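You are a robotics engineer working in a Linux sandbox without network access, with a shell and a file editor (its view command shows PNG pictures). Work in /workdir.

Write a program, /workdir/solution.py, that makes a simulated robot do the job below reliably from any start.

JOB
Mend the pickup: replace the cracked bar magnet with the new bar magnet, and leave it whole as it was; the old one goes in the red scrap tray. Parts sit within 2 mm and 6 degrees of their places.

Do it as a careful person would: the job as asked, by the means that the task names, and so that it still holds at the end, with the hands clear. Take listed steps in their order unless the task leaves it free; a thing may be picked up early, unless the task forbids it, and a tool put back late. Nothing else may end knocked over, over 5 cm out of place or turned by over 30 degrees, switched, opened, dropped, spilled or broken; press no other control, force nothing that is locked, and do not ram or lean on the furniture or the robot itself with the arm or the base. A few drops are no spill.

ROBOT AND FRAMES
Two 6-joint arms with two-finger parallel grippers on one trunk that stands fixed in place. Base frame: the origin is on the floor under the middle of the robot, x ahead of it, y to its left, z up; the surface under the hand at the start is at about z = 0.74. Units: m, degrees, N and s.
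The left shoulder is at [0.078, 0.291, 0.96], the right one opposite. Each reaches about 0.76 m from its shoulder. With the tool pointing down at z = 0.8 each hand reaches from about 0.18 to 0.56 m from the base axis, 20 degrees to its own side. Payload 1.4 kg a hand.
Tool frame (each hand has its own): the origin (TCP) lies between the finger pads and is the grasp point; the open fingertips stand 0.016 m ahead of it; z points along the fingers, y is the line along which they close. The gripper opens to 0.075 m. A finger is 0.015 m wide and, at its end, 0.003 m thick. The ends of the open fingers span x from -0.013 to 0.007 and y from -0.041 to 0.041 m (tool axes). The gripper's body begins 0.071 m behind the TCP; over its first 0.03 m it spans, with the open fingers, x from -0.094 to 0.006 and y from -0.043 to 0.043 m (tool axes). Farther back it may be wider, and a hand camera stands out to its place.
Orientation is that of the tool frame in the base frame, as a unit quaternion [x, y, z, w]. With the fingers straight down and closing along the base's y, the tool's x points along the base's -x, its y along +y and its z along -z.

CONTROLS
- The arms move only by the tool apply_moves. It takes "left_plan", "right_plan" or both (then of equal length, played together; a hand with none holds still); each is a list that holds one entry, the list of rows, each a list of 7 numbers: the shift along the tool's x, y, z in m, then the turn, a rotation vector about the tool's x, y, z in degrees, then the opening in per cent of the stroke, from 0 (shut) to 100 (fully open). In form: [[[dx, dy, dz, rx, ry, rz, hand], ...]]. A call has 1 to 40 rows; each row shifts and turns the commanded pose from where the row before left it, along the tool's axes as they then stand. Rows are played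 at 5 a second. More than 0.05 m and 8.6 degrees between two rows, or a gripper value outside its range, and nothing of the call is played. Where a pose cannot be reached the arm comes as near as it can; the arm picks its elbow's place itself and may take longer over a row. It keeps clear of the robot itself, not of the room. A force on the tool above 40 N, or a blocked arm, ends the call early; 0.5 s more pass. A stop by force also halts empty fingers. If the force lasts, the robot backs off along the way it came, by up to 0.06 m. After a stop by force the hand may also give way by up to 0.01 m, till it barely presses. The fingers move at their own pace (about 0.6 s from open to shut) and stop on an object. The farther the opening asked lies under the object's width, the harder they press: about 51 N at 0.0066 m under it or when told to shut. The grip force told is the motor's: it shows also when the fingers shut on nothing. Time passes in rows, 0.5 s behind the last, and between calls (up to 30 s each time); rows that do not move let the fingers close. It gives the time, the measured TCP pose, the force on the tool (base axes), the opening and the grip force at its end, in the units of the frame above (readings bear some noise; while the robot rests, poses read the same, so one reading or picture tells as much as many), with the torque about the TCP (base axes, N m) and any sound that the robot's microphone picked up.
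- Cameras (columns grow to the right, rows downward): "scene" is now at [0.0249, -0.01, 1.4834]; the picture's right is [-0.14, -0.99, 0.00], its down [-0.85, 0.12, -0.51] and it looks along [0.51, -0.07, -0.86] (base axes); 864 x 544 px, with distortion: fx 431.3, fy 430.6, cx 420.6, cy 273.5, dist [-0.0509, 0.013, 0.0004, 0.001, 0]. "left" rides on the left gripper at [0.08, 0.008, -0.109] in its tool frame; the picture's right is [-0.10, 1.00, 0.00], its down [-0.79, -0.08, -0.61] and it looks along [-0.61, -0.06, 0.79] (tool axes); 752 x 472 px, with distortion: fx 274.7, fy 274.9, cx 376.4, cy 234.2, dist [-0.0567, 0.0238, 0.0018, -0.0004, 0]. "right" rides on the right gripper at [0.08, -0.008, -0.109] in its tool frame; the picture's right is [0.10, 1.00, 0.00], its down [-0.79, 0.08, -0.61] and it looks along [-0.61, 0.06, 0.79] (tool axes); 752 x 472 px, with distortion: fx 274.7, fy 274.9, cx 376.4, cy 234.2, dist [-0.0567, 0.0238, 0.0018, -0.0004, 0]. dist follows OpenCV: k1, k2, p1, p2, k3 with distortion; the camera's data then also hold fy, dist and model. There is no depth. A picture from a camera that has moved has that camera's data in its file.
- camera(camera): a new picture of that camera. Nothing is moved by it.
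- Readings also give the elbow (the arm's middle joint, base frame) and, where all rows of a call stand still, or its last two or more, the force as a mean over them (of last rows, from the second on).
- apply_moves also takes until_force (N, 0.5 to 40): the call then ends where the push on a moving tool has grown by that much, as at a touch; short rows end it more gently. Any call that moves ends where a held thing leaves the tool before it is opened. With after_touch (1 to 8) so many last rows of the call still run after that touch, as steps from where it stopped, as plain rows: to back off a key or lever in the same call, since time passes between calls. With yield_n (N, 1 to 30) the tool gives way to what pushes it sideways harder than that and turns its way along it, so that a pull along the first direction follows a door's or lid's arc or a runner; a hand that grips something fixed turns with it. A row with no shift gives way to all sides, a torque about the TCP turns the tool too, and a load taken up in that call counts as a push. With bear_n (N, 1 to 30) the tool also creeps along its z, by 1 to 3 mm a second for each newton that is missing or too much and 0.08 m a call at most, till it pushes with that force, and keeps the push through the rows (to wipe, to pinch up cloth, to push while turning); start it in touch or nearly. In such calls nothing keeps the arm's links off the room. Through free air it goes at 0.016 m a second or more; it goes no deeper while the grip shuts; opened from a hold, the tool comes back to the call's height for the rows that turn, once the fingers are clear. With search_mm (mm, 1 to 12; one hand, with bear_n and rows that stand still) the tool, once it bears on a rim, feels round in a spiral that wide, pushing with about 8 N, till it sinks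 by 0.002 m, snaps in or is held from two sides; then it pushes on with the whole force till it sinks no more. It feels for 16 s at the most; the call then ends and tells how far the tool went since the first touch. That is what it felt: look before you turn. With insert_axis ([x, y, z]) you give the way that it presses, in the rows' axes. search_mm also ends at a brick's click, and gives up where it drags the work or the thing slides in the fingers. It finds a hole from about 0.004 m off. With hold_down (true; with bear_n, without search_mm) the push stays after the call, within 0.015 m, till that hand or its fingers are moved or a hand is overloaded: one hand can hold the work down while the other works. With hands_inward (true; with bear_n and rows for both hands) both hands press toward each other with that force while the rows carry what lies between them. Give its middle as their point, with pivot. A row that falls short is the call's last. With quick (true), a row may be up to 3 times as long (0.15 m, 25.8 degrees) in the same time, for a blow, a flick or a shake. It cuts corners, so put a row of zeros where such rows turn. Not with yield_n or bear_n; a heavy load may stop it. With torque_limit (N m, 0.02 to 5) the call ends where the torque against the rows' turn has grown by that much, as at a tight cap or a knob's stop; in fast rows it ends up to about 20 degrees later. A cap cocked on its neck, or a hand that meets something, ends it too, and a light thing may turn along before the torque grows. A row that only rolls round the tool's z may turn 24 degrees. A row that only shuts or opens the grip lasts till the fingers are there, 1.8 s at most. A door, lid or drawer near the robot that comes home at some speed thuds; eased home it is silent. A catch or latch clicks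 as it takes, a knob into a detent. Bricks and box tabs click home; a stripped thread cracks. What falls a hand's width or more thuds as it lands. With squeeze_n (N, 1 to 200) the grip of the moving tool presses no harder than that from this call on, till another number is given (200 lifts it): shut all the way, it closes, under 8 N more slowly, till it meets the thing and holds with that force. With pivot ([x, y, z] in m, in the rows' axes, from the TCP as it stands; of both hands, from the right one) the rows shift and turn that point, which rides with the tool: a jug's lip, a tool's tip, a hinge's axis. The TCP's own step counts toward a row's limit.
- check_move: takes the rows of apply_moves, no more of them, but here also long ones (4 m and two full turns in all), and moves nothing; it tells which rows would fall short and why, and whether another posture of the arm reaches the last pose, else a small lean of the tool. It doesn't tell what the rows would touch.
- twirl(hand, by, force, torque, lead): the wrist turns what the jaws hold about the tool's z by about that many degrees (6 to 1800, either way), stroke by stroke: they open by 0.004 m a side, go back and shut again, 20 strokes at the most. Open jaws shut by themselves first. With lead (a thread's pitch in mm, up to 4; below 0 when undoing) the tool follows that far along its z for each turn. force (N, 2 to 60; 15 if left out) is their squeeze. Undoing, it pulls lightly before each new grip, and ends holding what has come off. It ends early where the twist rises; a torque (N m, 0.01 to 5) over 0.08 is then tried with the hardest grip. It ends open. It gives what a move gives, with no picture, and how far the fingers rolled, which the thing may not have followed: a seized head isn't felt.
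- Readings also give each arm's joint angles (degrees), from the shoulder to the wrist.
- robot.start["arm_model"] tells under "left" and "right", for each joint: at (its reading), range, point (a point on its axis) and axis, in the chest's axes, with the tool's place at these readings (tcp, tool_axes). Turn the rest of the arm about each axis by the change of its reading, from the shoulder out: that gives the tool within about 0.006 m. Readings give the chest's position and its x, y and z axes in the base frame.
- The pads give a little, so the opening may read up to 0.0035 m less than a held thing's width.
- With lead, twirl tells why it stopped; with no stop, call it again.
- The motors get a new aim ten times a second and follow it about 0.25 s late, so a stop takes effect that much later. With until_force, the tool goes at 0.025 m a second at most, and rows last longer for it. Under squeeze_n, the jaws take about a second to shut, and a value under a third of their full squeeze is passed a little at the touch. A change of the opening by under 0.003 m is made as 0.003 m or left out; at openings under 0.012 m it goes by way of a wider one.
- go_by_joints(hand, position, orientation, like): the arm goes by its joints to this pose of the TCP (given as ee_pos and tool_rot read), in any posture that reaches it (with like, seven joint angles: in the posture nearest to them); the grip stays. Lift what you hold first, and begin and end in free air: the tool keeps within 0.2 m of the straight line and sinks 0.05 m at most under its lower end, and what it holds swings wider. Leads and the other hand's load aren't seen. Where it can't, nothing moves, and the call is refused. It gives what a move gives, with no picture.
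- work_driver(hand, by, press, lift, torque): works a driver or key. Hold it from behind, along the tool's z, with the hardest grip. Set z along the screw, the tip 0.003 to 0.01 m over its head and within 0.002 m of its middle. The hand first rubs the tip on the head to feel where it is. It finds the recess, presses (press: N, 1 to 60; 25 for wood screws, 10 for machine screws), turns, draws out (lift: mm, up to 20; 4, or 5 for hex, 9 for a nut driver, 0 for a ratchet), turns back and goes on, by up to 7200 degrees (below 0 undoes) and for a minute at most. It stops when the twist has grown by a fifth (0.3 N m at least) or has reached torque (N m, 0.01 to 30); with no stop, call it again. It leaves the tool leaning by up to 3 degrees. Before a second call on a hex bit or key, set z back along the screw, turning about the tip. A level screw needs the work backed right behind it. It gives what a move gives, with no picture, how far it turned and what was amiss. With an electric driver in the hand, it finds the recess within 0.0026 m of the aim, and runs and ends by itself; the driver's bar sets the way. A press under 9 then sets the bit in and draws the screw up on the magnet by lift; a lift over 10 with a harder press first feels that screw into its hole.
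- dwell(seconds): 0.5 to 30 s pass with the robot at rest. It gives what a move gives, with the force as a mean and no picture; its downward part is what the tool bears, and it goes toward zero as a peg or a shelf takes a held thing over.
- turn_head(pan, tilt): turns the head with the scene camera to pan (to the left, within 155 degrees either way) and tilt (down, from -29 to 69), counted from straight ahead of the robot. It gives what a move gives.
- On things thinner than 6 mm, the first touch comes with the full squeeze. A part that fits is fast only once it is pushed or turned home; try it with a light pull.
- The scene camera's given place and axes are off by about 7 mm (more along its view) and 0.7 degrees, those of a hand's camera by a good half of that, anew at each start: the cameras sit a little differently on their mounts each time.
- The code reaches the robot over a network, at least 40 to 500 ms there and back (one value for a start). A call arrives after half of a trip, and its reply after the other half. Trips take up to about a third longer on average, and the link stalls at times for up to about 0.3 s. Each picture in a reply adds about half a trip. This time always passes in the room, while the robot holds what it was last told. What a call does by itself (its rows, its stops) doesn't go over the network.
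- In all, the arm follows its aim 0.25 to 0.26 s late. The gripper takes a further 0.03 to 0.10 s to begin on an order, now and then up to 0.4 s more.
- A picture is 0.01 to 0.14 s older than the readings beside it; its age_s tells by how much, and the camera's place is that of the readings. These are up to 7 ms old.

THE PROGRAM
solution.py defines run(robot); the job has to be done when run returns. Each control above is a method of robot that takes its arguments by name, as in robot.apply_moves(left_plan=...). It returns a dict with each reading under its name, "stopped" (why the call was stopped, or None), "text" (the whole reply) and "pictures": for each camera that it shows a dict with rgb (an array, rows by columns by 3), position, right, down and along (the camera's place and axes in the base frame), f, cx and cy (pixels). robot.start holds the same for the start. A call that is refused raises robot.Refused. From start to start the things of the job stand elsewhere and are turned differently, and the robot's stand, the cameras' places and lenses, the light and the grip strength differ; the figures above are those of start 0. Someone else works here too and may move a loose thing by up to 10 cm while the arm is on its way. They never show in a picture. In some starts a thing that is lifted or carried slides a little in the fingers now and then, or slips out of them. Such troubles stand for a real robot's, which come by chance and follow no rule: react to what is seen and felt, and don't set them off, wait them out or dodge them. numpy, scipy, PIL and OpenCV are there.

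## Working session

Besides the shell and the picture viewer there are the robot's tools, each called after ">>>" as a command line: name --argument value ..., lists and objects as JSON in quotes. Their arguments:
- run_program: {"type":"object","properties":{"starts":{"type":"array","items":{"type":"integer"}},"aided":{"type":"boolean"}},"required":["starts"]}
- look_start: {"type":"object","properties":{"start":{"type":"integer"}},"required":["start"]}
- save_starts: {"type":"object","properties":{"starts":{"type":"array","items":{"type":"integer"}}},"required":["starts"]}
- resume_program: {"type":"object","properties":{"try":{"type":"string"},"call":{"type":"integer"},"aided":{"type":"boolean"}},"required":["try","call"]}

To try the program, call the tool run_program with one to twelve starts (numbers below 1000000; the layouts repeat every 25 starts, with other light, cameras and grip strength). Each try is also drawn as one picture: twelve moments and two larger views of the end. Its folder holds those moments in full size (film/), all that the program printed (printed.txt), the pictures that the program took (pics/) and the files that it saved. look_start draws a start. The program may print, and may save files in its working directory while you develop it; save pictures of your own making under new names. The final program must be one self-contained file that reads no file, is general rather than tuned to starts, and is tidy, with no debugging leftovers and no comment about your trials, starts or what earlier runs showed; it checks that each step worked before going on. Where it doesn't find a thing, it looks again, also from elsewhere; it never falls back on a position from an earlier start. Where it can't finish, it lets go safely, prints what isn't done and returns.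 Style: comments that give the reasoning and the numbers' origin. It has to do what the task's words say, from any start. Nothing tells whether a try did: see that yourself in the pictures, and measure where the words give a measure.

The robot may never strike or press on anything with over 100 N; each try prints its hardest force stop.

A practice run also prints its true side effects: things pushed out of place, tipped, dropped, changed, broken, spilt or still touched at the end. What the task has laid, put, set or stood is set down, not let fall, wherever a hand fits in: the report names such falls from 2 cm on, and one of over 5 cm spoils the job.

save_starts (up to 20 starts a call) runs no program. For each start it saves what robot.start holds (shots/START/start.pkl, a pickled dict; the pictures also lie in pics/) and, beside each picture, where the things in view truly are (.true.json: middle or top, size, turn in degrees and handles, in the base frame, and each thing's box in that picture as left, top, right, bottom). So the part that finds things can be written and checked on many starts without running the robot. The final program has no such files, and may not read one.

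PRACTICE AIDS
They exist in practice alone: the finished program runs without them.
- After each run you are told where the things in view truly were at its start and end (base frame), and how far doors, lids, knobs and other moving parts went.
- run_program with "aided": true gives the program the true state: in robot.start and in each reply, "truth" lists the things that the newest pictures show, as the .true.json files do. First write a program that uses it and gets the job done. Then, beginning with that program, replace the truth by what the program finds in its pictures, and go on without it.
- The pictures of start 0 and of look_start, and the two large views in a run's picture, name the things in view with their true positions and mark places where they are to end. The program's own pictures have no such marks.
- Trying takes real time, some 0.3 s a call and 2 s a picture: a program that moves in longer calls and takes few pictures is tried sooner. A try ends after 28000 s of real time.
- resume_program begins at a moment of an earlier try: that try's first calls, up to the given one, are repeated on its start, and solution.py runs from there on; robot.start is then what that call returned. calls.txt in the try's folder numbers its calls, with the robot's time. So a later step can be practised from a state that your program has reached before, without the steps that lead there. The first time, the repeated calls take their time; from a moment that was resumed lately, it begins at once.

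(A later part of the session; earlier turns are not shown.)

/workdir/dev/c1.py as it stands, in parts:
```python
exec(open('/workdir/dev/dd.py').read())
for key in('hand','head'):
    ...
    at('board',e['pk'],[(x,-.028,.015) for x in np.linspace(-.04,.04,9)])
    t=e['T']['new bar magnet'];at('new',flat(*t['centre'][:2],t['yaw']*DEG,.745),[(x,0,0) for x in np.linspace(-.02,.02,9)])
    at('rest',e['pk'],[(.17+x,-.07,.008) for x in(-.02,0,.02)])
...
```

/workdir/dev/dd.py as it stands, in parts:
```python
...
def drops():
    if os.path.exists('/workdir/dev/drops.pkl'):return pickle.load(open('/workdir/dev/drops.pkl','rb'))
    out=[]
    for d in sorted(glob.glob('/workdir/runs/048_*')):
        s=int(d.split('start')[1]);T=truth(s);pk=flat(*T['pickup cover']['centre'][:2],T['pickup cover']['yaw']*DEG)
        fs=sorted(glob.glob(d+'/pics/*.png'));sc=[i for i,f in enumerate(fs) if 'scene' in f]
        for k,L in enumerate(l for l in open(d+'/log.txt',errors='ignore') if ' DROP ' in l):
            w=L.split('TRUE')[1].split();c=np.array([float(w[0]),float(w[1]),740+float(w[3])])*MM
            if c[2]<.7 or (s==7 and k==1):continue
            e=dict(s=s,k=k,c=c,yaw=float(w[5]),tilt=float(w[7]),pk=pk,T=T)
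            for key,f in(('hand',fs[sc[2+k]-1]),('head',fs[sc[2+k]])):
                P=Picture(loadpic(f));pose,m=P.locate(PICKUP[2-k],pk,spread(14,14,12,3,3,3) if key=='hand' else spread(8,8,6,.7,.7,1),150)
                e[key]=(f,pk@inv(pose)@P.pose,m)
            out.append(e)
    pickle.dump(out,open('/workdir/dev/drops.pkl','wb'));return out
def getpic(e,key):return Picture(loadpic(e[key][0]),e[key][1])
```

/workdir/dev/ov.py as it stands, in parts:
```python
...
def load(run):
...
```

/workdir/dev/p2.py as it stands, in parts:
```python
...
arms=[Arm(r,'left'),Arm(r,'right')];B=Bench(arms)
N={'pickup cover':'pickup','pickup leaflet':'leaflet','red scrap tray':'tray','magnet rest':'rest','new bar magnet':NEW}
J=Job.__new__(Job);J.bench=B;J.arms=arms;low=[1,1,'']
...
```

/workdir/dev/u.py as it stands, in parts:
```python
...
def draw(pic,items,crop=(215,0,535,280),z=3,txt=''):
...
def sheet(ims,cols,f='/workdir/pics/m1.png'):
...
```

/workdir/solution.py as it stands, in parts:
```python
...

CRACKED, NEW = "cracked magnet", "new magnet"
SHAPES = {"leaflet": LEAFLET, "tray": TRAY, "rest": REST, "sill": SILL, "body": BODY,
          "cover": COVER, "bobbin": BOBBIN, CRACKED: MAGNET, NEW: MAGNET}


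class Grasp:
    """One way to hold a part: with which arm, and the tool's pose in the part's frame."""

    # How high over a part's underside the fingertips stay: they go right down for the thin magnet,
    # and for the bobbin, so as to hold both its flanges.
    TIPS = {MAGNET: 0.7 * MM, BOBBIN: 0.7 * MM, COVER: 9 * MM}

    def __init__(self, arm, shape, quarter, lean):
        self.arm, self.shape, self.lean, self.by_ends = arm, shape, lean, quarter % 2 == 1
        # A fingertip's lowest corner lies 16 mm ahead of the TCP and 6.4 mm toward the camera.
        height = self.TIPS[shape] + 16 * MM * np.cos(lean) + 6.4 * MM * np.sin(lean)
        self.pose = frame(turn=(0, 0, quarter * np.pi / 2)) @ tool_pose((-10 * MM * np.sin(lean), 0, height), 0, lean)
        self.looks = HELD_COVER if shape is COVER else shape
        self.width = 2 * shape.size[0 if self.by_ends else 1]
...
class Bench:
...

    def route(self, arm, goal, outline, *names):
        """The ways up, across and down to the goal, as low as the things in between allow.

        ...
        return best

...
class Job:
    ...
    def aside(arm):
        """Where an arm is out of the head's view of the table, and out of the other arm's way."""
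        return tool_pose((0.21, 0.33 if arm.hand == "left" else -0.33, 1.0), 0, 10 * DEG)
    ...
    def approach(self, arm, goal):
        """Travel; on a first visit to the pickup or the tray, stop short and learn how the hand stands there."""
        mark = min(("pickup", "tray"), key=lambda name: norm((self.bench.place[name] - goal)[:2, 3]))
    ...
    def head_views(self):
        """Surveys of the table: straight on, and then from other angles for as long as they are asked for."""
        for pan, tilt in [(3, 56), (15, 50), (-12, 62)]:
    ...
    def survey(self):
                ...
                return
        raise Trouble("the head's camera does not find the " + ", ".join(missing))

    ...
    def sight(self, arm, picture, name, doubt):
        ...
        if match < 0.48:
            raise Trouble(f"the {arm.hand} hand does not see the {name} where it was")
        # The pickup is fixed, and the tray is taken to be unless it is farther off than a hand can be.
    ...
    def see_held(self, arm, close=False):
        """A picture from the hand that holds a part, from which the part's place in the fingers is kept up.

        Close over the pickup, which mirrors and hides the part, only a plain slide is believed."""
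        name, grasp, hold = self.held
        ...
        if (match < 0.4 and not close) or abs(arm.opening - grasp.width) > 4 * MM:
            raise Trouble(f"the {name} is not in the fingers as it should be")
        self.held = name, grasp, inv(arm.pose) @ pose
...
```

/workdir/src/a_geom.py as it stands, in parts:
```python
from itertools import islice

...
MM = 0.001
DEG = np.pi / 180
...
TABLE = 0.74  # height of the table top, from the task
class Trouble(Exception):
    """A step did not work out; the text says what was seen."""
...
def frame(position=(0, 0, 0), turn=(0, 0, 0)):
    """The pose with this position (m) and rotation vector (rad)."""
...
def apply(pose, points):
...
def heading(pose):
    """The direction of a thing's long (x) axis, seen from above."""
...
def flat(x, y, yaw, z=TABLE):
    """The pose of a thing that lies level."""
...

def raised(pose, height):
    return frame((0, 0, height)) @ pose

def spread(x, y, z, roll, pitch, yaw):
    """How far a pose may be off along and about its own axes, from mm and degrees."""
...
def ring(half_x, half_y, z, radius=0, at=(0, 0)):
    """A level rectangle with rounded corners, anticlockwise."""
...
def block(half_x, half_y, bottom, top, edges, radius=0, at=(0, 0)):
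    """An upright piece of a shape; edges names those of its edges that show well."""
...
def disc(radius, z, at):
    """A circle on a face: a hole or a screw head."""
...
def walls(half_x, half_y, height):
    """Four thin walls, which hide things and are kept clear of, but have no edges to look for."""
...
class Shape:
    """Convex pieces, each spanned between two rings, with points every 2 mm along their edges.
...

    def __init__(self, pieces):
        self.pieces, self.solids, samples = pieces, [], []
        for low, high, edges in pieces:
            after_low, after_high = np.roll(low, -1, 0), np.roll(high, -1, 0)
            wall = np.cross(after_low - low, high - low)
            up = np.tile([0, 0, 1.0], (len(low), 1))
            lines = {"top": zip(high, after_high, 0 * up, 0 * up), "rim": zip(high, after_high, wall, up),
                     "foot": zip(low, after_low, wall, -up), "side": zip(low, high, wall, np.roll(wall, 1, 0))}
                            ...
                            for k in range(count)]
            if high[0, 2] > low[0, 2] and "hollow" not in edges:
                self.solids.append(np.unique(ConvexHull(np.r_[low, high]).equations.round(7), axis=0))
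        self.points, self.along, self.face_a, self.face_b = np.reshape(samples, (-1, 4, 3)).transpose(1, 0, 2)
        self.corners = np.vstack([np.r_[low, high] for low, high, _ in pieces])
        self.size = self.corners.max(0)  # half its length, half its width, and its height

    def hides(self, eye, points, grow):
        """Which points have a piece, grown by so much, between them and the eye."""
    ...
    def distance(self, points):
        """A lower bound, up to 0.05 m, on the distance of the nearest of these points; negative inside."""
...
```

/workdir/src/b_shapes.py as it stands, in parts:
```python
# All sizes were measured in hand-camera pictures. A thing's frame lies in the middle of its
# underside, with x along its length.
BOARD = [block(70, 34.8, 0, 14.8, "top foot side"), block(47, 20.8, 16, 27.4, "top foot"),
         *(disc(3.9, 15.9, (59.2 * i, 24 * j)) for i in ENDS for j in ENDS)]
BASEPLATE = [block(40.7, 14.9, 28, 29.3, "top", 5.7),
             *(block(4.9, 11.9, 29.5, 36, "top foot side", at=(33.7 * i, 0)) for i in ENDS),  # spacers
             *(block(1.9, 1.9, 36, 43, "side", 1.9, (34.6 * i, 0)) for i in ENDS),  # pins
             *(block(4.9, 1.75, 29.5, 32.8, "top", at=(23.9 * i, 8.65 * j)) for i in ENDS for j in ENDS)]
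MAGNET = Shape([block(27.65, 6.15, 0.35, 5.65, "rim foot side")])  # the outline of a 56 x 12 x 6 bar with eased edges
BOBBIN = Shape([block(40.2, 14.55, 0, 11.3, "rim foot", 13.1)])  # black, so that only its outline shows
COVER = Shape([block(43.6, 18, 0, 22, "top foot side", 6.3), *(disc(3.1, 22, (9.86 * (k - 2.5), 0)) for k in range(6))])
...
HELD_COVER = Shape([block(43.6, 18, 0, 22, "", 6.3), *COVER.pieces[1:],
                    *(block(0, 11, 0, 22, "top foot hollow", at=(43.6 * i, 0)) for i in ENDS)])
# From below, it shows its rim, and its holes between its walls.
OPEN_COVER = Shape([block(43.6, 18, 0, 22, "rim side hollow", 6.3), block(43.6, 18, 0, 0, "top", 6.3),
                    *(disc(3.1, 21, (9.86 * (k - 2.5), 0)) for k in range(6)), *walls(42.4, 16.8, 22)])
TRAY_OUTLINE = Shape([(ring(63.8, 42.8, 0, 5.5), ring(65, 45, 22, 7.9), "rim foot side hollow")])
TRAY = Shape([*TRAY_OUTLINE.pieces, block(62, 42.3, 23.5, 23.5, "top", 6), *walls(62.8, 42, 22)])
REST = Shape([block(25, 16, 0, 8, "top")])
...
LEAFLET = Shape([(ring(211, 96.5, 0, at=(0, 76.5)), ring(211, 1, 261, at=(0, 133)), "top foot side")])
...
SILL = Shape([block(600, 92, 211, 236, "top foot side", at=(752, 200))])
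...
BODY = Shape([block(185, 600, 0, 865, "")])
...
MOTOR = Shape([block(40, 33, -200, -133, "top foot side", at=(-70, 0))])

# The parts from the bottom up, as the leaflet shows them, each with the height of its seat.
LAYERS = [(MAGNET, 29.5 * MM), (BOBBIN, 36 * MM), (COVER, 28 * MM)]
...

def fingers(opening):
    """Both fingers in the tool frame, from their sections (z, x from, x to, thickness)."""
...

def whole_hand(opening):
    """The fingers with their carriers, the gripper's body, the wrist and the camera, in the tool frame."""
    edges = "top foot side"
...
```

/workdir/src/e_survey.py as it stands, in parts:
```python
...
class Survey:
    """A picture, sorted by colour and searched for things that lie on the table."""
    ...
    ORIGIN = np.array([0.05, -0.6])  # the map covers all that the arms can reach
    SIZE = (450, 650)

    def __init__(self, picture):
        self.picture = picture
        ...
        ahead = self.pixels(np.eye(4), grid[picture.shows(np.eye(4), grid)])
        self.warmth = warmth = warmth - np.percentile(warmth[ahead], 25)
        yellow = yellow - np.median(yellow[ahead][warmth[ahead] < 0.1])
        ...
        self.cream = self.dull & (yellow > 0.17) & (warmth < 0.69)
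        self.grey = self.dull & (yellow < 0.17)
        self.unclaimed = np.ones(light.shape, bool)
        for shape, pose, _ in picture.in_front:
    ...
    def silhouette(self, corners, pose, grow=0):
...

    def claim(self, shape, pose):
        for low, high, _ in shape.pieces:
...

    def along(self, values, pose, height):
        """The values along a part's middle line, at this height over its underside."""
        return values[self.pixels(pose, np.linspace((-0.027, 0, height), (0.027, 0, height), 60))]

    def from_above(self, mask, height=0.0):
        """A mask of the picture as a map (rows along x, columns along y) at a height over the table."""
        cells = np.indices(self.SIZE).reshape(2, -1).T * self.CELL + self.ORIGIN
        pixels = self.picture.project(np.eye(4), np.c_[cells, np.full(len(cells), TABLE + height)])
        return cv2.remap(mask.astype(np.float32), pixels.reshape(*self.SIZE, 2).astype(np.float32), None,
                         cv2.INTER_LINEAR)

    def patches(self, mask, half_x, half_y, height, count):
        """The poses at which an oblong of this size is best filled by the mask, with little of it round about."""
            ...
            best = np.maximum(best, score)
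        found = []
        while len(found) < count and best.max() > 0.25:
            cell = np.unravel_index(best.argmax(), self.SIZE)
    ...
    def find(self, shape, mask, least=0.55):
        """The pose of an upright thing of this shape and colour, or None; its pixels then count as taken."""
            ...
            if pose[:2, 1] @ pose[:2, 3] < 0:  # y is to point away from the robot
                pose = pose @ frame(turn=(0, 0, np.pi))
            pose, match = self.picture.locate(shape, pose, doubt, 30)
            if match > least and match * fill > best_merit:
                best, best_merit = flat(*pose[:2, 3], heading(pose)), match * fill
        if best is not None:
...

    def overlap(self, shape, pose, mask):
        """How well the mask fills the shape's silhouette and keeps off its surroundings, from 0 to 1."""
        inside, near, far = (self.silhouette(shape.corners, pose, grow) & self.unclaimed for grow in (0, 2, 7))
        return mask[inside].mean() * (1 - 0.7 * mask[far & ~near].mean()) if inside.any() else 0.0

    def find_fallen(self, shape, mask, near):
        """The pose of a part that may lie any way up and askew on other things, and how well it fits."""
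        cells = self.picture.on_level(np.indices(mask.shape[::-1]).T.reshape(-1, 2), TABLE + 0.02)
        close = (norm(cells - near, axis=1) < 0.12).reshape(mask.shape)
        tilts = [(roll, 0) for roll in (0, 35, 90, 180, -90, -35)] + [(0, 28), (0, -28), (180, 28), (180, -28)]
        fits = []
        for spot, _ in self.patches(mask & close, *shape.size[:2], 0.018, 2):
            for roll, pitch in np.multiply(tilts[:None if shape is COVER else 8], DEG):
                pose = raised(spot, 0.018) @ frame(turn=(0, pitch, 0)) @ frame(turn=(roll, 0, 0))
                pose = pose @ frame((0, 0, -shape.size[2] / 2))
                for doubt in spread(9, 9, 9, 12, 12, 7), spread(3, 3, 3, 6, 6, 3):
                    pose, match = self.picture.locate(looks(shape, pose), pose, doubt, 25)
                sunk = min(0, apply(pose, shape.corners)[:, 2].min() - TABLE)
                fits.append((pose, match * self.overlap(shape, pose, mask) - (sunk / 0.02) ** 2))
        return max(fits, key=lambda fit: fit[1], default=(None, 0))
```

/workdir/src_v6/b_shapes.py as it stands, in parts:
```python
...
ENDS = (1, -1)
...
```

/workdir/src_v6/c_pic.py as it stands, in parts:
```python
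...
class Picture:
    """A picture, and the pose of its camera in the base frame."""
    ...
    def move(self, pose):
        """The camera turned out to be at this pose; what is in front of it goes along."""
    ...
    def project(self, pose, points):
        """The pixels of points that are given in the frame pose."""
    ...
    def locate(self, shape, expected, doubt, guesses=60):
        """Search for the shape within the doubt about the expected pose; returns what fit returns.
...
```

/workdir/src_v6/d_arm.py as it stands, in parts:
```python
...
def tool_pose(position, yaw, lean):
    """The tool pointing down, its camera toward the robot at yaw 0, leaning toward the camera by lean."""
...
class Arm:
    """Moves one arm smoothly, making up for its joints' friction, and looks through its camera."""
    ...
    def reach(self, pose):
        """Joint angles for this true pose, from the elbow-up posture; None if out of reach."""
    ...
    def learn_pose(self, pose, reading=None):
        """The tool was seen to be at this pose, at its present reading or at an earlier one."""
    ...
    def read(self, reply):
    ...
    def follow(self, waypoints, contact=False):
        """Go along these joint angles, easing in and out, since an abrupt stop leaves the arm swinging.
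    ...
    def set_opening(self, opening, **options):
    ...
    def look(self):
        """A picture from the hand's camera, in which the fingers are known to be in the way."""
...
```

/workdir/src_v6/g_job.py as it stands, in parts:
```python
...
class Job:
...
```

View /workdir/pics/m1.png

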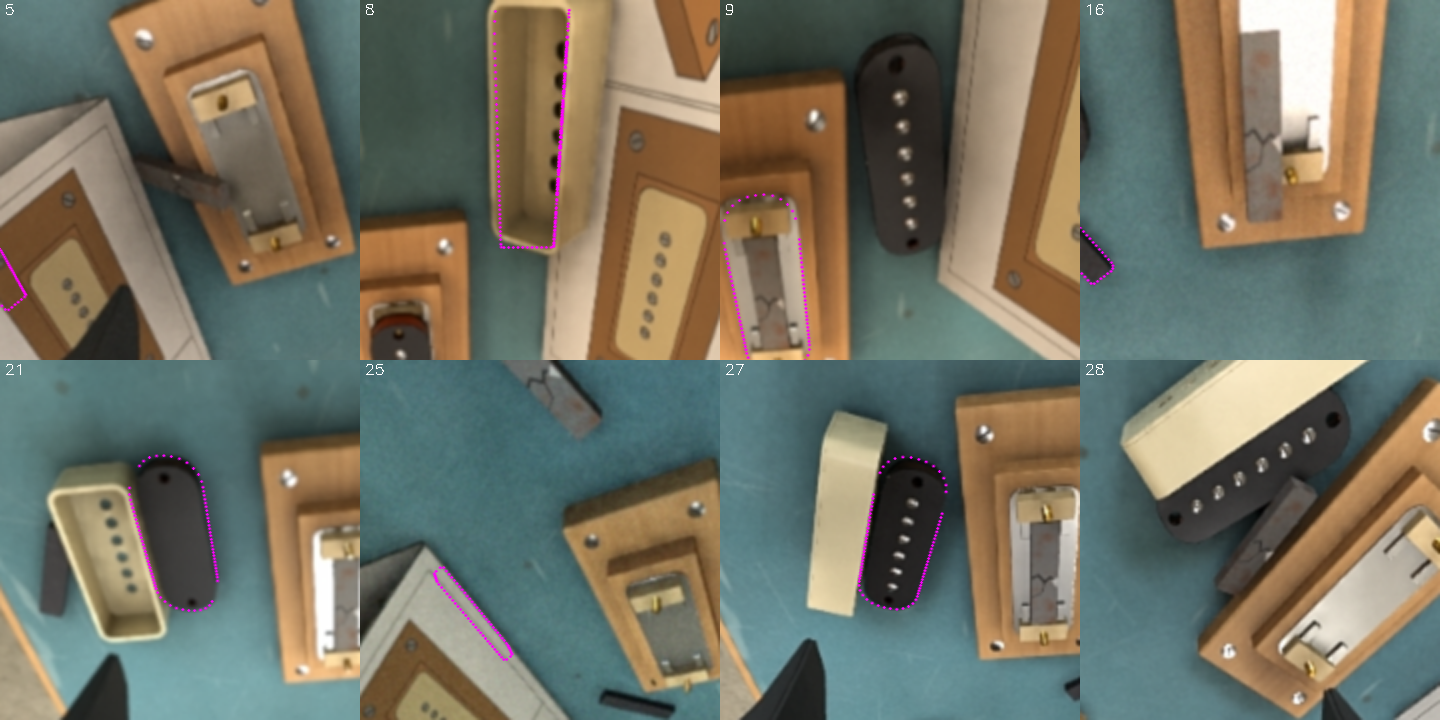

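```bash
cd /workdir && python3 - <<'E'
p='src/a_geom.py';s=open(p).read()
s=s.replace("from itertools import islice","from functools import cache\nfrom itertools import islice")
s=s.replace('''    def __init__(self, pieces):
        self.pieces, self.solids, samples = pieces, [], []
        for low, high, edges in pieces:
            after_low, after_high = np.roll(low, -1, 0), np.roll(high, -1, 0)
            wall = np.cross(after_low - low, high - low)
            up = np.tile([0, 0, 1.0], (len(low), 1))
''','''    def __init__(self, pieces, pose=np.eye(4)):
        self.pieces, self.solids, samples = [(apply(pose, a), apply(pose, b), edges) for a, b, edges in pieces], [], []
        for low, high, edges in self.pieces:
            after_low, after_high = np.roll(low, -1, 0), np.roll(high, -1, 0)
            wall = np.cross(after_low - low, high - low)
            up = np.tile(pose[:3, 2], (len(low), 1))
''')
s=s.replace('if high[0, 2] > low[0, 2] and "hollow" not in edges:','if (high != low).any() and "hollow" not in edges:')
s=s.replace("for low, high, _ in pieces])\n        self.size","for low, high, _ in self.pieces])\n        self.size")
s=s.replace('''    def hides(self''','''    def on_side(self):
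        """The shape rolled over by a quarter turn, so that its underside faces along y."""
        return Shape(self.pieces, frame((0, self.size[2] / 2, self.size[1]), (np.pi / 2, 0, 0)))

    def hides(self''')
s=s.replace('''def raised(pose, height):''','''def levelled(pose, z=TABLE):
    return flat(*pose[:2, 3], heading(pose), z)


def raised(pose, height):''')
s=s.replace('''def spread(''','''def turned(pose, quarters):
    """The pose after so many quarter turns about its own z."""
    return pose @ frame(turn=(0, 0, quarters * np.pi / 2))


def spread(''')
open(p,'w').write(s)

p='src/b_shapes.py';s=open(p).read()
a=s.index('# From below, it shows');b=s.index('TRAY_OUTLINE = ')
s=s[:a]+'''# Upside down it shows its rim, and its holes between its walls.
OPEN_COVER = Shape([block(43.6, 18, 0, 22, "top foot side hollow", 6.3), *walls(42.4, 16.8, 22),
                    *(disc(3.1, 1, (9.86 * (k - 2.5), 0)) for k in range(6))])
'''+s[b:]
a=s.index('# The parts from the bottom up');b=s.index('def fingers(')
s=s[:a]+'''CRACKED, NEW = "cracked magnet", "new magnet"
THINGS = {"leaflet": LEAFLET, "tray": TRAY, "rest": REST, "sill": SILL, "body": BODY}
# The shapes of each part as it lies upright, on its side and upside down.
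UPRIGHT, ON_SIDE, UPSIDE_DOWN = range(3)
PARTS = {"cover": (COVER, COVER.on_side(), OPEN_COVER), "bobbin": (BOBBIN, BOBBIN.on_side(), BOBBIN),
         **dict.fromkeys((NEW, CRACKED), (MAGNET, MAGNET.on_side()))}
SEATS = {NEW: 29.5 * MM, CRACKED: 29.5 * MM, "bobbin": 36 * MM, "cover": 28 * MM}  # heights over the table
WHOLE = [NEW, "bobbin", "cover"]  # from the bottom up, as the leaflet shows them


@cache
def pickup(*names):
    """The pickup on its board with these parts in place."""
    return Shape(BOARD + BASEPLATE + [(low + (0, 0, SEATS[name]), high + (0, 0, SEATS[name]), edges)
                                      for name in names for low, high, edges in PARTS[name][UPRIGHT].pieces])


'''+s[b:]
s=s.replace("def whole_hand(opening):","@cache\ndef whole_hand(opening):")
open(p,'w').write(s)

p='src/e_survey.py';s=open(p).read()
a=s.index('    def overlap(');
s=s[:a]+'''    def overlap(self, shape, pose, mask):
        """How well the mask fills the shape's silhouette and keeps off its surroundings, from 0 to 1."""
        inside, near, far = (self.silhouette(shape.corners, pose, grow) & self.unclaimed for grow in (0, 2, 7))
        return mask[inside].sum() / (1 + inside.sum()) * (1 - 0.5 * mask[far & ~near].sum() / (1 + (far & ~near).sum()))

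    def fallen(self, name, mask):
        """Guesses at a part that has fallen: which way up it lies, its pose, whether level, and how well it fits."""
        upright = PARTS[name][UPRIGHT]
        for spot, _ in self.patches(mask, *upright.size[:2], 0.015, 3 if upright is MAGNET else 2):
            for way, shape in enumerate(PARTS[name][:2 if name == "bobbin" else 3]):  # its outline is the same upside down
                tilts = [(0, 0)] if way == ON_SIDE else [(0, 0), (30, 0), (-30, 0), (0, 25), (0, -25)]
                for roll, pitch in tilts:
                    for quarters in (0, 2) if way == ON_SIDE else (0,):
                        level = roll == pitch == 0
                        pose = turned(spot, quarters) @ frame((0, 0, 0.015 * (not level)), (roll * DEG, pitch * DEG, 0))
                        doubt = spread(9, 9, 1.5, 1, 1, 7) if level else spread(9, 9, 9, 12, 12, 7)
                        pose = self.picture.locate(shape, pose, doubt, 25)[0]
                        pose, match = self.picture.locate(shape, pose, doubt / 2.5, 15)
                        yield way, pose, level, match * self.overlap(shape, pose, mask)


'''
s=s.replace('''        self.grey = self.dull & (yellow < 0.17)
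''','''        self.dark = self.dull & (yellow < 0.17) & (light < 0.85)
        self.grey = self.dull & (yellow < 0.17) & (light < 1.15)
        self.tint = warmth + yellow  # under 0.36 for the new magnet, over 0.48 for the rusty one
''').replace("self.warmth = warmth = warmth -","warmth = warmth -")
s=s.replace('''    def claim(self, shape, pose):''','''    def colour(self, name):
        return {"cover": self.cream, "bobbin": self.dark}.get(name, self.grey)

    def claim(self, shape, pose):''')
s=s.replace("best, best_merit = flat(*pose[:2, 3], heading(pose)), match * fill","best, best_merit = levelled(pose), match * fill").replace("pose = pose @ frame(turn=(0, 0, np.pi))","pose = turned(pose, 2)")
open(p,'w').write(s)
E
cat > src/f_bench.py <<'E'
# ---------------------------------------------------------------- what is where, and how to get at it

STEEP = 70 * DEG  # a part that is being turned over is stood on its end at this angle
TIPPED = 50 * DEG  # one on its side is tipped so far; the cover, the tallest, falls over from 38 degrees on


class Grasp:
    """One way to hold a part, or to press on its top: with which arm, and the tool's pose in the part's frame."""

    def __init__(self, arm, shape, quarters, lean, offset, on_top):
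        self.arm, self.shape, self.lean, self.offset, self.by_ends = arm, shape, lean, offset, quarters % 2 == 1
        # The fingertips go 13 mm down the part's sides, which for the magnet and the bobbin is all the way.
        self.tips = shape.size[2] if on_top else max(0.7 * MM, shape.size[2] - 13 * MM)
        # A fingertip's lowest corner lies 16 mm ahead of the TCP and 6.4 mm toward the camera.
        height = self.tips + 16 * MM * np.cos(lean) + 6.4 * MM * np.sin(lean)
        self.pose = turned(frame((offset, 0, 0)), quarters) @ tool_pose((-10 * MM * np.sin(lean), 0, height), 0, lean)
        self.looks = HELD_COVER if shape is COVER else shape
        self.width = 2 * shape.size[0 if self.by_ends else 1]
        # Round the magnet the fingers open only so far that their tips stay over the 30 mm baseplate.
        self.opening = 0 if on_top else self.width + (9 if shape is MAGNET else 14) * MM
        # Flat pads leave a part free only to slide along them and to turn about their common axis.
        self.free = np.array((0, 1, 1, 1, 0, 0) if self.by_ends else (1, 0, 1, 0, 1, 0))
        self.slide = np.where(self.free, spread(*[1.5] * 6), spread(0.25, 0.25, 0.25, 0.4, 0.4, 0.4))
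        hand = whole_hand(self.opening).points[::4]
        self.outline = apply(self.pose, hand)
        self.floor = TABLE + np.where(hand[:, 2] > -0.02, -5, 8) * MM  # only the fingertips may meet the table


@cache
def grasps(arm, shape, on_top=False):
    """An arm's grasps: in the middle, toward either end, and by the ends if the fingers open that far."""
    aside = 0.55 * shape.size[0]
    ways = [(0, 0)] + [(0, aside), (0, -aside)] * (not on_top) + [(1, 0)] * int(on_top or shape.size[0] < 0.03)
    return [Grasp(arm, shape, quarters + half, lean * DEG, offset, on_top)
            for quarters, offset in ways for half in (0, 2) for lean in range(10, 46, 5)]


class Bench:
    """The places of all things, and plans to move a part among them."""

    def __init__(self, arms):
        self.arms = arms
        self.place = {"body": np.eye(4)}
        self.way = dict.fromkeys(PARTS, UPRIGHT)
        self.seated = [CRACKED, "bobbin", "cover"]  # the parts in the pickup, from the bottom up
        self.room = None  # a map of how far the bare table reaches round each spot

    def shape(self, name):
        return pickup(*self.seated) if name == "pickup" else THINGS.get(name) or PARTS[name][self.way[name]]

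    def seat(self, name):
        return raised(self.place["pickup"], SEATS[name])

    def loose(self):
        return [name for name in PARTS if name in self.place and name not in self.seated]

    def askew(self, name):
        """Whether a loose part lies on anything but the table."""
        return name not in self.seated and not np.allclose(self.place[name][2], (0, 0, 1, TABLE))

    def over(self, name, pose):
        return bool((np.abs((inv(self.place[name]) @ pose)[:2, 3]) < self.shape(name).size[:2]).all())

    def gap(self, points, *names):
        """The least distance of these points from all things but the named; seated parts count with the pickup."""
        return min(self.shape(name).distance(apply(inv(pose), points)) for name, pose in self.place.items()
                   if name not in names and name not in self.seated)

    def in_seat(self, name, pose):
        return norm((pose - self.seat(name))[:3, 3]) < MM

    def effort(self, name, grasp, pose):
        """How awkward it is to take or leave the part at this pose; infinite if it cannot be done."""
        tool, outline, nested = pose @ grasp.pose, apply(pose, grasp.outline), self.in_seat(name, pose)
        if (outline[:, 2] < grasp.floor).any() or (nested and (grasp.by_ends or grasp.offset)):
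            return np.inf
        angles = grasp.arm.reach(tool)
        if angles is None:
            return np.inf
        spare = np.abs(grasp.arm.limits - angles[:, None]).min()
        motor = apply(tool @ grasp.arm.motor(angles), MOTOR.points[::4])
        gap = min(self.gap(outline[grasp.outline[:, 2] > 4 * MM], name, "pickup" if nested else name),
                  # The wrist also has to get there from above, and its place is known half as well.
                  self.gap(np.r_[motor, motor + (0, 0, 0.05)], name) / 2)
        # The hand's seen pose may yet differ by some degrees and millimetres from the planned one.
        if spare < 8 or angles[2] < 33 or gap < 3 * MM:
            return np.inf
        # An elbow that is bent by less than 55 degrees moves the hand unevenly.
        lean = grasp.lean / DEG
        return (max(lean / 10, lean / 3 - 7) + max(0, 55 - angles[2]) / 4 + max(0, 20 - spare) / 4
                + max(0, 0.02 - gap) / (3 * MM) + 3 * bool(grasp.by_ends or grasp.offset))

    def options(self, name, poses, among=None, on_top=False):
        """For each grasp that serves at one of these poses: the least effort, and that pose; easiest first."""
        found = {}
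        for grasp in [g for arm in self.arms for g in grasps(arm, self.shape(name), on_top)] if among is None else among:
            effort, pose = min(((self.effort(name, grasp, pose), pose) for pose in poses),
                               key=lambda option: option[0], default=(np.inf, None))
            if effort < np.inf:
                found[grasp] = effort, pose
        return dict(sorted(found.items(), key=lambda item: item[1][0]))

    def rim(self, name):
        """Points round a part, 3 mm up."""
        half_x, half_y, _ = self.shape(name).size / MM
        rim = ring(half_x, half_y, 3, half_y)
        return np.vstack([rim + share * (np.roll(rim, 1, 0) - rim) for share in (0, 0.25, 0.5, 0.75)])

    def room_at(self, points):
        return self.room[tuple(((points[:, :2] - Survey.ORIGIN) / Survey.CELL).astype(int).T)].min()

    def free_spots(self, name, near, yaw, apart=10):
        """Poses on the table that leave room for the fingers round the part, the nearest first.

        They lie so many cells of the map apart."""
        rim = self.rim(name)
        cells = np.argwhere(self.room[::apart, ::apart] > 0.045) * apart * Survey.CELL + Survey.ORIGIN
        for x, y in cells[norm(cells - near, axis=1).argsort()]:
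            points = apply(flat(x, y, yaw), rim)
            if self.room_at(points) > 0.03 and self.gap(points, name) > (0.028 if name in (NEW, CRACKED) else 0.035):
                yield flat(x, y, yaw)

    def middle_spots(self, name, count):
        """Free spots where both arms reach well, at all headings."""
        return [spot for yaw in np.arange(8) * np.pi / 4
                for spot in islice(self.free_spots(name, np.array([0.38, 0.0]), yaw, 15), count)]

    def goals(self, name, target, takes):
        """The poses at which a part may be left in the "pickup", in the "tray" or on the "table"."""
        half_x, half_y, height = self.shape(name).size
        if target == "pickup":  # only the magnet is the same either way round
            return [turned(self.seat(name), quarters) for quarters in ((0, 2) if name == NEW else (0,))]
        if target == "tray":
            return [turned(raised(self.place["tray"], 4 * MM), eighths / 2) for eighths in range(8)]
        if target == "upright":  # tilted about an edge, so that the part comes down on its underside at the spot
            if self.way[name] == ON_SIDE:
                tilt = frame((0, -height / 2, 0), (-TIPPED, 0, 0)) @ frame((0, -half_y, 0))
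            else:
                tilt = frame((half_x, 0, 0), (0, STEEP - np.pi, 0)) @ frame((half_x, 0, -height))
            return [turned(spot @ tilt, quarters) for spot in self.middle_spots(name, 5)
                    for quarters in ((0,) if self.way[name] == ON_SIDE else (0, 2))]
        # Toward the arm's own side, so that the middle stays free for passing things between the hands.
        pose, easiest = self.place[name], list(takes)[:12]
        near = pose[:2, 3] + (-0.08, 0.12 if all(grasp.arm.hand == "left" for grasp in easiest[:1]) else -0.12)
        return list(islice((spot for spot in self.free_spots(name, near, heading(pose))
                            if any(self.effort(name, grasp, spot) < 5 + 3 * bool(grasp.offset) for grasp in easiest)), 6))

    def plan(self, name, target, held=None):
        """The grasp and the goal for bringing a part to its target, or None.

        Where no grasp serves well at both ends, the goal is a spot on the table from which one does."""
        takes = {held: (0, None)} if held else self.options(name, [self.place[name]])
        if not takes:
            return None
        leaves = self.options(name, self.goals(name, target, takes), takes if target == "table" else None)
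        plans = [(takes[grasp][0] + leaves[grasp][0], grasp, leaves[grasp][1]) for grasp in takes if grasp in leaves]
        if not any(effort < 9 for effort, _, _ in plans):
            takes, leaves = ({grasp: options[grasp][0] for grasp in list(options)[:8]} for options in (takes, leaves))
            for spot in self.middle_spots(name, 12):
                there = self.options(name, [spot], [*takes, *leaves])
                onward = 0 if target == "table" else min(
                    (leaves[grasp] + there[grasp][0] for grasp in leaves if grasp in there), default=np.inf)
                plans += [(takes[grasp] + there[grasp][0] + onward, grasp, spot)
                          for grasp in takes if grasp in there and onward < np.inf]
        return min(plans, key=lambda plan: plan[0])[1:] if plans else None

    def plan_drag(self, name):
        """How to press on a part that no grasp gets at, and the shift that drags it clear of the other things."""
        pose, rim = self.place[name], self.rim(name)
        presses, plans = list(self.options(name, [pose], on_top=True).items())[:6], []
        for eighths in np.arange(16) / 2:
            way = turned(self.place["pickup"], eighths / 2)[:3, 0]
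            shifts = [frame(way * length) for length in np.arange(0, 0.1, 0.005)]
            gaps = [self.gap(apply(shift @ levelled(pose), rim), name) for shift in shifts]
            for k, shift in enumerate(shifts):
                if gaps[k] < min(gaps[0], 2 * MM) - MM:
                    break
                if k > 4 and k % 2 and self.room_at((shift @ pose)[None, :3, 3]) > 0.01:
                    plans += [(effort + self.effort(name, press, shift @ pose) + k / 4 - min(gaps[k], 0.03) / (2 * MM),
                               press, shift) for press, (effort, _) in presses]
        effort, *plan = min(plans, key=lambda plan: plan[0], default=[np.inf])
        if effort == np.inf:
            raise Trouble(f"neither hand can get at the {name}")
        return plan

E
python3 - <<'E'
s=open('/workdir/src_v6/f_bench.py').read()
open('/workdir/src/f_bench.py','a').write(s[s.index('    def route('):]+'\n\n')
E
cat > dev/c2.py <<'E'
exec(open('/workdir/dev/dd.py').read().replace("PICKUP[2-k]","pickup(*[CRACKED,'bobbin'][:2-k])"))
ims=[];sel=[int(a) for a in sys.argv[1:]];D=drops()
for i,e in enumerate(D):
    if sel and i not in sel:continue
    P=getpic(e,'hand');t0=time.time()
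    hand='left' if 'left' in e['hand'][0] else 'right'
    P.in_front=[(fingers(.075),P.pose@inv(np.load(f'dev/mount{e["s"]}{hand}.npy')),.8*MM)]
    B=Bench([]);B.seated=[CRACKED,'bobbin'][:2-e['k']];B.place['pickup']=e['pk'];name=['cover','bobbin',CRACKED][e['k']]
    N={'red scrap tray':'tray','magnet rest':'rest','new bar magnet':NEW,'pickup leaflet':'leaflet'}
    B.place.update({N[n]:flat(*t['centre'][:2],t['yaw']*DEG) for n,t in e['T'].items() if n in N})
    if 'leaflet' in B.place:B.place['leaflet']=B.place['leaflet']@frame((0,-.0765,0))
    for f in D:
        if f['s']==e['s'] and f['k']<e['k']:n=['cover','bobbin'][f['k']];B.place[n]=flat(*f['c'][:2],f['yaw']*DEG);B.way[n]=int(f['tilt']==90)
    B.place[name]=flat(*e['c'][:2],0)
    J=Job.__new__(Job);J.bench=B
    m,way,M=J.make_out(P,name)
    if M is None:print(i,'none');continue
    sh=PARTS[name][way];c=apply(M,np.array([0,0,sh.size[2]/2]));tilt=np.arccos(M[2,2])/DEG
    print(i,e['s'],'cbm'[e['k']],'%.2f'%m,'d',(1000*(c-e['c'])).round().astype(int),'yaw %.0f'%((heading(M)/DEG-e['yaw']+90)%180-90),'way %d tilt %.0f/%.0f'%(way,tilt,e['tilt']),'%.0fs'%(time.time()-t0),flush=True)
    u,v=P.project(np.eye(4),e['c'][None])[0].astype(int).clip([90,90],[660,380])
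    ims.append(draw(P,[(sh,M)],(u-90,v-90,u+90,v+90),2,str(i)))
if sel:sheet(ims,4)
E
```

```text
(no output)
```

```bash
cd /workdir && python3 - <<'E'
p='src/e_survey.py';s=open(p).read()
s=s.replace('''    SIZE = (450, 650)
''','''    SIZE = (450, 650)
    CELLS = np.indices(SIZE).reshape(2, -1).T * CELL + ORIGIN
''')
s=s.replace('''        cells = np.indices(self.SIZE).reshape(2, -1).T * self.CELL + self.ORIGIN
        pixels = self.picture.project(np.eye(4), np.c_[cells, np.full(len(cells), TABLE + height)])
''','''        pixels = self.picture.project(np.eye(4), np.c_[self.CELLS, np.full(len(self.CELLS), TABLE + height)])
''')
s=s.replace("def patches(self, mask, half_x, half_y, height, count):","def patches(self, mask, half_x, half_y, height, count, near=None):")
s=s.replace('''        found = []
        while len''','''        if near is not None:
            best *= (norm(self.CELLS - near, axis=1) < 0.12).reshape(self.SIZE)
        found = []
        while len''')
a=s.index('    def overlap(');
s=s[:a]+'''    def overlap(self, shape, pose, mask):
        """The shares of the shape's silhouette, and of a band round it, that the mask covers."""
        inside, near, far = (self.silhouette(shape.corners, pose, grow) & self.unclaimed for grow in (0, 2, 7))
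        return [mask[area].sum() / (1 + area.sum()) for area in (inside, far & ~near)]

    def fallen(self, name, mask, near):
        """Guesses at a part that has fallen: which way up it lies, its pose, whether level, and how well it fits."""
        leaning = [(0, 0), (30, 0), (-30, 0), (0, 25), (0, -25)]
        starts = [(UPRIGHT, 0, tilt) for tilt in leaning] + [(ON_SIDE, quarters, (0, 0)) for quarters in (0, 2)]
        if name == "cover":  # the others have the same outline upside down
            starts += [(UPSIDE_DOWN, 0, tilt) for tilt in leaning]
        for spot, _ in self.patches(mask, *PARTS[name][UPRIGHT].size[:2], 0.015, 3, near):
            for way, quarters, tilt in starts:
                shape, level = PARTS[name][way], not any(tilt)
                pose = turned(spot, quarters) @ frame((0, 0, 0 if level else 0.015), np.r_[tilt, 0] * DEG)
                doubt = spread(9, 9, 1.5, 1, 1, 7) if level else spread(9, 9, 9, 12, 12, 7)
                pose, match = self.picture.locate(shape, self.picture.locate(shape, pose, doubt, 25)[0], doubt / 2.5, 15)
                inside, around = self.overlap(shape, pose, mask)
                yield way, levelled(pose) if level else pose, level, match * inside * (1 - around / 2)


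'''
open(p,'w').write(s)
E
cat > src/g_job.py <<'E'
# ---------------------------------------------------------------- the job

SQUEEZE = 20  # N: holds the cover against its snap, and is gentle on the winding and the cracked magnet
FAR = spread(10, 10, 8, 2.5, 2.5, 3)  # how far a thing may be from where a hand expects it after a long move
NEAR = spread(2.5, 2.5, 2.5, 1, 1, 1)  # and after a short one


class Job:
    def __init__(self, robot):
        self.robot = robot
        self.arms = [Arm(robot, "left"), Arm(robot, "right")]
        self.bench = Bench(self.arms)
        self.held = None  # the name of the part in a hand, its grasp, and its pose in the tool frame
        self.sighted = set()  # which arm has seen which thing from close by
        self.unsure = {}  # the parts that may lie in any way, each with the pose at which it was last known
        self.snapped = False  # whether the cover was heard to snap on

    # ------------------------------------------------------------ getting about

    @staticmethod
    def aside(arm):
        """Where an arm is out of the head's view of the table, and out of the other arm's way."""
        return tool_pose((0.21, 0.33 if arm.hand == "left" else -0.33, 1.0), 0, 10 * DEG)

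    def withdraw(self, but=None):
        for arm in self.arms:
            if arm is not but and norm((self.aside(arm) - arm.pose)[:3, 3]) > 0.05:
                self.travel(arm, self.aside(arm))

    def travel(self, arm, goal):
        outline, names = whole_hand(round(arm.opening, 3)).points[::4], []
        if self.held:
            name, grasp, hold = self.held
            outline, names = np.r_[outline, apply(hold, grasp.shape.points[::2])], [name]
        for way in self.bench.route(arm, goal, outline, *names):
            arm.follow(way)

    def landmark(self, pose, within):
        """The pickup or the tray, if it stands so near to this pose."""
        distance, name = min((norm((self.bench.place[name] - pose)[:2, 3]), name) for name in ("pickup", "tray"))
        return name if distance < within else None

    def approach(self, arm, goal):
        """Travel; on a first visit to the pickup or the tray, stop short and learn how the hand stands there."""
        self.withdraw(but=arm)
        mark = self.landmark(goal, 0.05)
        if mark and (arm.hand, mark) not in self.sighted:
            self.travel(arm, frame(0.2 * (self.aside(arm) - goal)[:3, 3]) @ goal)
            self.sight(arm, self.see_held(arm) if self.held else arm.look(), mark, 1.5 * FAR)
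        self.travel(arm, goal)

    @staticmethod
    def back_off(arm, distance):
        """Draw the hand up along its pads, so that they pass by what lies between them."""
        way = np.array([0, 0, 1.0]) - arm.pose[2, 1] * arm.pose[:3, 1]
        arm.move(frame(distance * way / norm(way)) @ arm.pose)

    # ------------------------------------------------------------ looking from the head

    def head_views(self):
        """Surveys of the table: straight on, and then from other angles for as long as they are asked for."""
        for pan, tilt in [(3, 56), (15, 50), (-12, 62)]:
            self.robot.turn_head(pan=pan, tilt=tilt)
            picture = Picture(self.robot.camera(camera="scene")["pictures"]["scene"])
            for arm in self.arms:
                picture.in_front += [(whole_hand(0.1), arm.pose, 0), (MOTOR, arm.pose @ arm.motor(arm.angles), 0)]
            yield Survey(picture)

    def find_all(self, view):
        """The poses of the things that the head sees on the table."""
        bench, found = self.bench, {}
        if "pickup" in bench.place:  # its board is screwed to the table
            view.claim(bench.shape("pickup"), bench.place["pickup"])
        else:
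            found["pickup"] = view.find(bench.shape("pickup"), view.dull)
        found["leaflet"], found["tray"] = view.find(LEAFLET, view.other), view.find(TRAY_OUTLINE, view.red)
        # Parts that are believed to be in the pickup are sought too, but it takes a good match to overrule that.
        for name in "cover", "bobbin":
            least = 0.3 if name in self.unsure else 0.72 if name in bench.seated else 0.55
            found[name] = view.find(PARTS[name][UPRIGHT], view.colour(name), least)
        found["rest"] = view.find(REST, view.cream)
        magnets = sorted(((np.median(view.along(view.tint, pose, MAGNET)), pose) for _ in range(2)
                          if (pose := view.find(MAGNET, view.grey, 0.75)) is not None), key=lambda magnet: magnet[0])
        rusty = 0.42 + 0.08 * ((NEW not in bench.seated) - (CRACKED in bench.loose()))
        names = [NEW, CRACKED] if len(magnets) == 2 else [CRACKED if tint > rusty else NEW for tint, _ in magnets]
        found.update(zip(names, (pose for _, pose in magnets)))
        return {name: pose for name, pose in found.items() if pose is not None}

    def survey(self):
        """Bring the places of all things up to date; a part that cannot be seen is left to a hand's camera."""
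        bench = self.bench
        missing = {"pickup", "leaflet", "tray", "rest", NEW} - set(bench.place) | {"tray", *bench.loose()}
        for view in self.head_views():
            for name, pose in self.find_all(view).items():
                old = bench.place.get(name, pose)
                bench.place[name] = turned(pose, 2 * (pose[:2, 0] @ old[:2, 0] < 0 and name != "leaflet"))
                missing.discard(name)
                if name in bench.seated:
                    bench.seated.remove(name)
                    self.unsure[name] = pose
                elif name in PARTS and (bench.way[name] != UPRIGHT or old[2, 3] != TABLE):
                    self.unsure.setdefault(name, old)
            bare = cv2.morphologyEx(view.from_above(view.bare), cv2.MORPH_CLOSE, np.ones((4, 4))) > 0.5
            bench.room = cv2.distanceTransform(np.pad(bare, 1).astype(np.uint8), cv2.DIST_L2, 5)[1:-1, 1:-1] * view.CELL
            if missing <= set(self.unsure):
                break
        if never_seen := {"pickup", "tray", NEW} & missing - set(bench.place):
            raise Trouble("the head's camera does not find the " + ", ".join(never_seen))
        for name in missing & set(PARTS):
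            self.unsure.setdefault(name, bench.place[name])
        for name in bench.seated:
            bench.place[name] = bench.seat(name)
        if "sill" not in bench.place:
            bench.place["sill"] = view.picture.locate(SILL, bench.place["pickup"], spread(6, 6, 2, 0.3, 0.3, 1), 15)[0]

    # ------------------------------------------------------------ looking from a hand

    def sight(self, arm, picture, name, doubt):
        """Find a thing in a hand's picture, and learn from it how the hand truly stands."""
        shape, expected = self.bench.shape(name), self.bench.place[name]
        if shape.size[1] < 8 * MM:  # too narrow to tell the hand's tilt
            doubt = doubt * (1, 1, 1, 0.05, 0.05, 1)
        pose, match = picture.locate(shape, expected, doubt, 100 if doubt[0] > 5 * MM else 10)
        if match < 0.62:  # right fits mostly reach this; wrong ones stay under it
            pose, match = max((pose, match), picture.locate(shape, expected, 2 * doubt, 200), key=lambda f: f[1])
        if match < 0.48:
            raise Trouble(f"the {arm.hand} hand does not see the {name} where it was")
        # The pickup is fixed, and the tray is taken to be unless it is farther off than a hand can be.
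        if name != "pickup" and (name != "tray" or norm((pose - expected)[:2, 3]) > 0.03):
            place = levelled(pose) @ inv(levelled(expected)) @ expected
            self.bench.place[name] = np.vstack([place[:2], expected[2:]])
        arm.learn_pose(self.bench.place[name] @ inv(pose) @ arm.pose)
        picture.move(arm.pose @ arm.mount)
        self.sighted.add((arm.hand, name))

    def see_held(self, arm, close=False):
        """A picture from the hand that holds a part, from which the part's place in the fingers is kept up.

        Close over the pickup, which mirrors and hides the part, only a plain slide is believed."""
        name, grasp, hold = self.held
        picture, pose = arm.look(), arm.pose @ hold
        if abs(arm.opening - grasp.width) > 4.5 * MM:
            raise Trouble(f"the {name} is not in the fingers as it should be")
        match = picture.fit(grasp.looks, pose, pose, 0.02 * NEAR, (1.5,))[1]
        # One picture hardly tells a part's distance, so it is first taken to have sunk and swung by its weight.
        searches = [(np.minimum(2 * grasp.slide, spread(0.25, 0.25, 3, 3, 3, 0.4)), 15, 0.08),
                    (3 * grasp.slide, 45, 0.15)]
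        for doubt, guesses, margin in searches[:1 if close else 2]:
            slid, better = picture.locate(grasp.looks, arm.pose @ hold, doubt, guesses)
            if better > max(match + margin, 0.62 if close else 0.45):
                pose, match = slid, better
        self.held = name, grasp, inv(arm.pose) @ pose
        picture.in_front.append((grasp.shape, pose, 1.5 * MM))
        return picture

    def seen_in_seat(self, view, name):
        """How well a hand's view shows this part in its seat, by its edges and its colour."""
        shape = PARTS[name][UPRIGHT]
        pose, match = view.picture.locate(shape, self.bench.seat(name), spread(0.7, 0.7, 0.7, 0.5, 0.5, 1), 10)
        return match * view.overlap(shape, pose, view.colour(name))[0]

    def make_out(self, picture, name):
        """How well a hand's picture shows a fallen part, which way up that lies, and its pose."""
        bench, view = self.bench, Survey(picture)
        mask = view.colour(name).copy()
        for other in {"rest", *bench.loose()} & set(bench.place) - {name}:
            mask &= ~view.silhouette(bench.shape(other).corners, bench.place[other], 2)
        guesses = [(self.seen_in_seat(view, name), UPRIGHT, bench.seat(name))]
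        for way, pose, level, fit in view.fallen(name, mask, bench.place[name][:2, 3]):
            # Each half of it must rest on something, and none can be inside anything.
            points = PARTS[name][way].points
            halves = [apply(pose, points[points[:, axis] * side > 0]) for axis in (0, 1) for side in ENDS]
            rest = [min(half[:, 2].min() - TABLE, bench.gap(half, name)) for half in halves]
            if name == "bobbin" and way == UPRIGHT and np.ptp(view.along(view.light, pose, BOBBIN)) < 0.35:
                way = UPSIDE_DOWN  # its bright pole screws do not show
            guesses.append((fit + 0.1 * level - np.mean(np.square(rest)) / 0.012 ** 2, way, pose))
        return max(guesses, key=lambda guess: guess[0])

    def inspect(self, name):
        """Look from close by, and from more sides if need be, how a part has come to lie."""
        bench, guesses = self.bench, []
        bench.way[name] = UPRIGHT
        for quarters in 1, 0:  # seen across its width, it shows best which way up it is
            for rough in bench.place[name], self.unsure[name]:
                above = turned(levelled(rough, TABLE + 0.09), quarters)
                views = list(bench.options(name, [above]))
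                if not views or any(merit > 0.6 for merit, _, _ in guesses):
                    continue
                arm, bench.place[name] = views[0].arm, rough
                self.approach(arm, above @ views[0].pose)
                arm.set_opening(0.075)
                picture = arm.look()
                if mark := self.landmark(above, 0.13):
                    self.sight(arm, picture, mark, FAR)
                guesses.append(self.make_out(picture, name))
        merit, way, pose = max(guesses, key=lambda guess: guess[0], default=(0, None, None))
        if merit < 0.3:
            raise Trouble(f"the {name} cannot be found")
        bench.way[name], bench.place[name] = way, pose
        del self.unsure[name]
        if bench.in_seat(name, pose):
            bench.seated.append(name)
        elif name == CRACKED and bench.over("tray", pose) and pose[2, 3] < TABLE + 0.015:
            del bench.place[name]

E
cat > dev/c3.py <<'E'
exec(open('/workdir/dev/dd.py').read())
R={}
for e in drops():
    P=getpic(e,'hand');hand='left' if 'left' in e['hand'][0] else 'right'
    P.in_front=[(fingers(.075),P.pose@inv(np.load(f'dev/mount{e["s"]}{hand}.npy')),.8*MM)]
    J=Job.__new__(Job);J.bench=Bench([]);J.bench.place['pickup']=e['pk'];V=Survey(P);N=['cover','bobbin',CRACKED]
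    R.setdefault('absent '+N[e['k']],[]).append(J.seen_in_seat(V,N[e['k']]))
    if e['k']<2:R.setdefault('present '+N[e['k']+1],[]).append(J.seen_in_seat(V,N[e['k']+1]))
for n,v in R.items():print(n,np.sort(v))
E
python3 dev/c3.py; sed -i 's/def along(self, values, pose, height):/def along(self, values, pose, shape):/; s/"""The values along a part.s middle line, at this height over its underside."""/"""The values along the middle line of a part'"'"'s top."""/; s/np.linspace((-0.027, 0, height), (0.027, 0, height), 60)/np.linspace((-0.022, 0, shape.size[2]), (0.022, 0, shape.size[2]), 60)/' src/e_survey.py; python3 dev/c2.py
```

```text
absent cover [  0.01   0.02   0.02   0.03   0.03   0.03   0.04   0.04   0.05   0.11   0.12]
present bobbin [  0.10   0.39   0.60   0.64   0.66   0.67   0.68   0.69   0.70   0.72   0.73]
absent bobbin [  0.01   0.01   0.02   0.07   0.08   0.08   0.10   0.10   0.11]
present cracked magnet [  0.58   0.61   0.61   0.62   0.63   0.63   0.65   0.67   0.68]
absent cracked magnet [  0.00   0.01   0.01   0.01   0.02   0.03   0.08   0.18   0.32]
0 0 c 0.93 d [-1  1  0] yaw 0 way 1 tilt 0/90 5s
1 0 b 0.83 d [-1  0  0] yaw -0 way 2 tilt 0/180 3s
2 0 m 0.75 d [ 1 -1  0] yaw -2 way 0 tilt 0/180 3s
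3 1 c 0.90 d [0 1 0] yaw 0 way 2 tilt 0/180 5s
4 1 b 0.17 d [102 -74   0] yaw 34 way 2 tilt 0/180 2s
5 1 m 0.39 d [ 30  16 -15] yaw -83 way 1 tilt 0/41 2s
6 11 c 0.83 d [-1  0  0] yaw 0 way 0 tilt 36/35 4s
7 2 c 0.82 d [-1  0  0] yaw -1 way 0 tilt 34/34 4s
8 24 c 0.37 d [-5 -6 -3] yaw -0 way 1 tilt 0/133 2s
9 24 b 0.27 d [-1  3 10] yaw -3 way 0 tilt 22/0 2s
10 24 m 0.80 d [ 0 -1  0] yaw 0 way 0 tilt 29/0 2s
11 3 c 0.87 d [0 1 0] yaw -0 way 2 tilt 0/180 4s
12 3 b 0.21 d [8 4 9] yaw -0 way 1 tilt 0/180 2s
13 3 m 1.04 d [ 0 -1  0] yaw -0 way 0 tilt 0/0 2s
14 4 c 0.84 d [0 1 0] yaw -0 way 2 tilt 0/180 4s
15 4 b 0.15 d [-20 -13   0] yaw 55 way 0 tilt 0/180 2s
16 4 m 0.68 d [0 1 3] yaw -2 way 0 tilt 25/11 2s
17 5 c 0.79 d [0 0 0] yaw -0 way 2 tilt 0/180 4s
18 5 b 0.10 d [ 83 -39  36] yaw 13 way 0 tilt 0/180 1s
19 5 m 0.75 d [ 0 -1  0] yaw -1 way 0 tilt 0/180 2s
20 6 c 0.88 d [0 2 0] yaw 0 way 2 tilt 0/180 4s
21 6 b 0.02 d [ 79 -28  36] yaw 1 way 0 tilt 0/180 1s
22 6 m 0.92 d [ 0 -1  0] yaw 0 way 0 tilt 11/180 3s
23 8 c 0.86 d [-1  1  0] yaw 0 way 2 tilt 0/180 5s
24 8 b 0.09 d [-23  16   9] yaw 6 way 1 tilt 0/0 2s
25 8 m 0.94 d [ 0 -1  0] yaw 1 way 0 tilt 0/0 2s
26 9 c 0.99 d [0 1 0] yaw -0 way 1 tilt 0/90 5s
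27 9 b 0.14 d [ 72 -16   0] yaw 22 way 2 tilt 0/0 1s
28 9 m 0.02 d [  7 -30   2] yaw 3 way 0 tilt 30/21 3s
```

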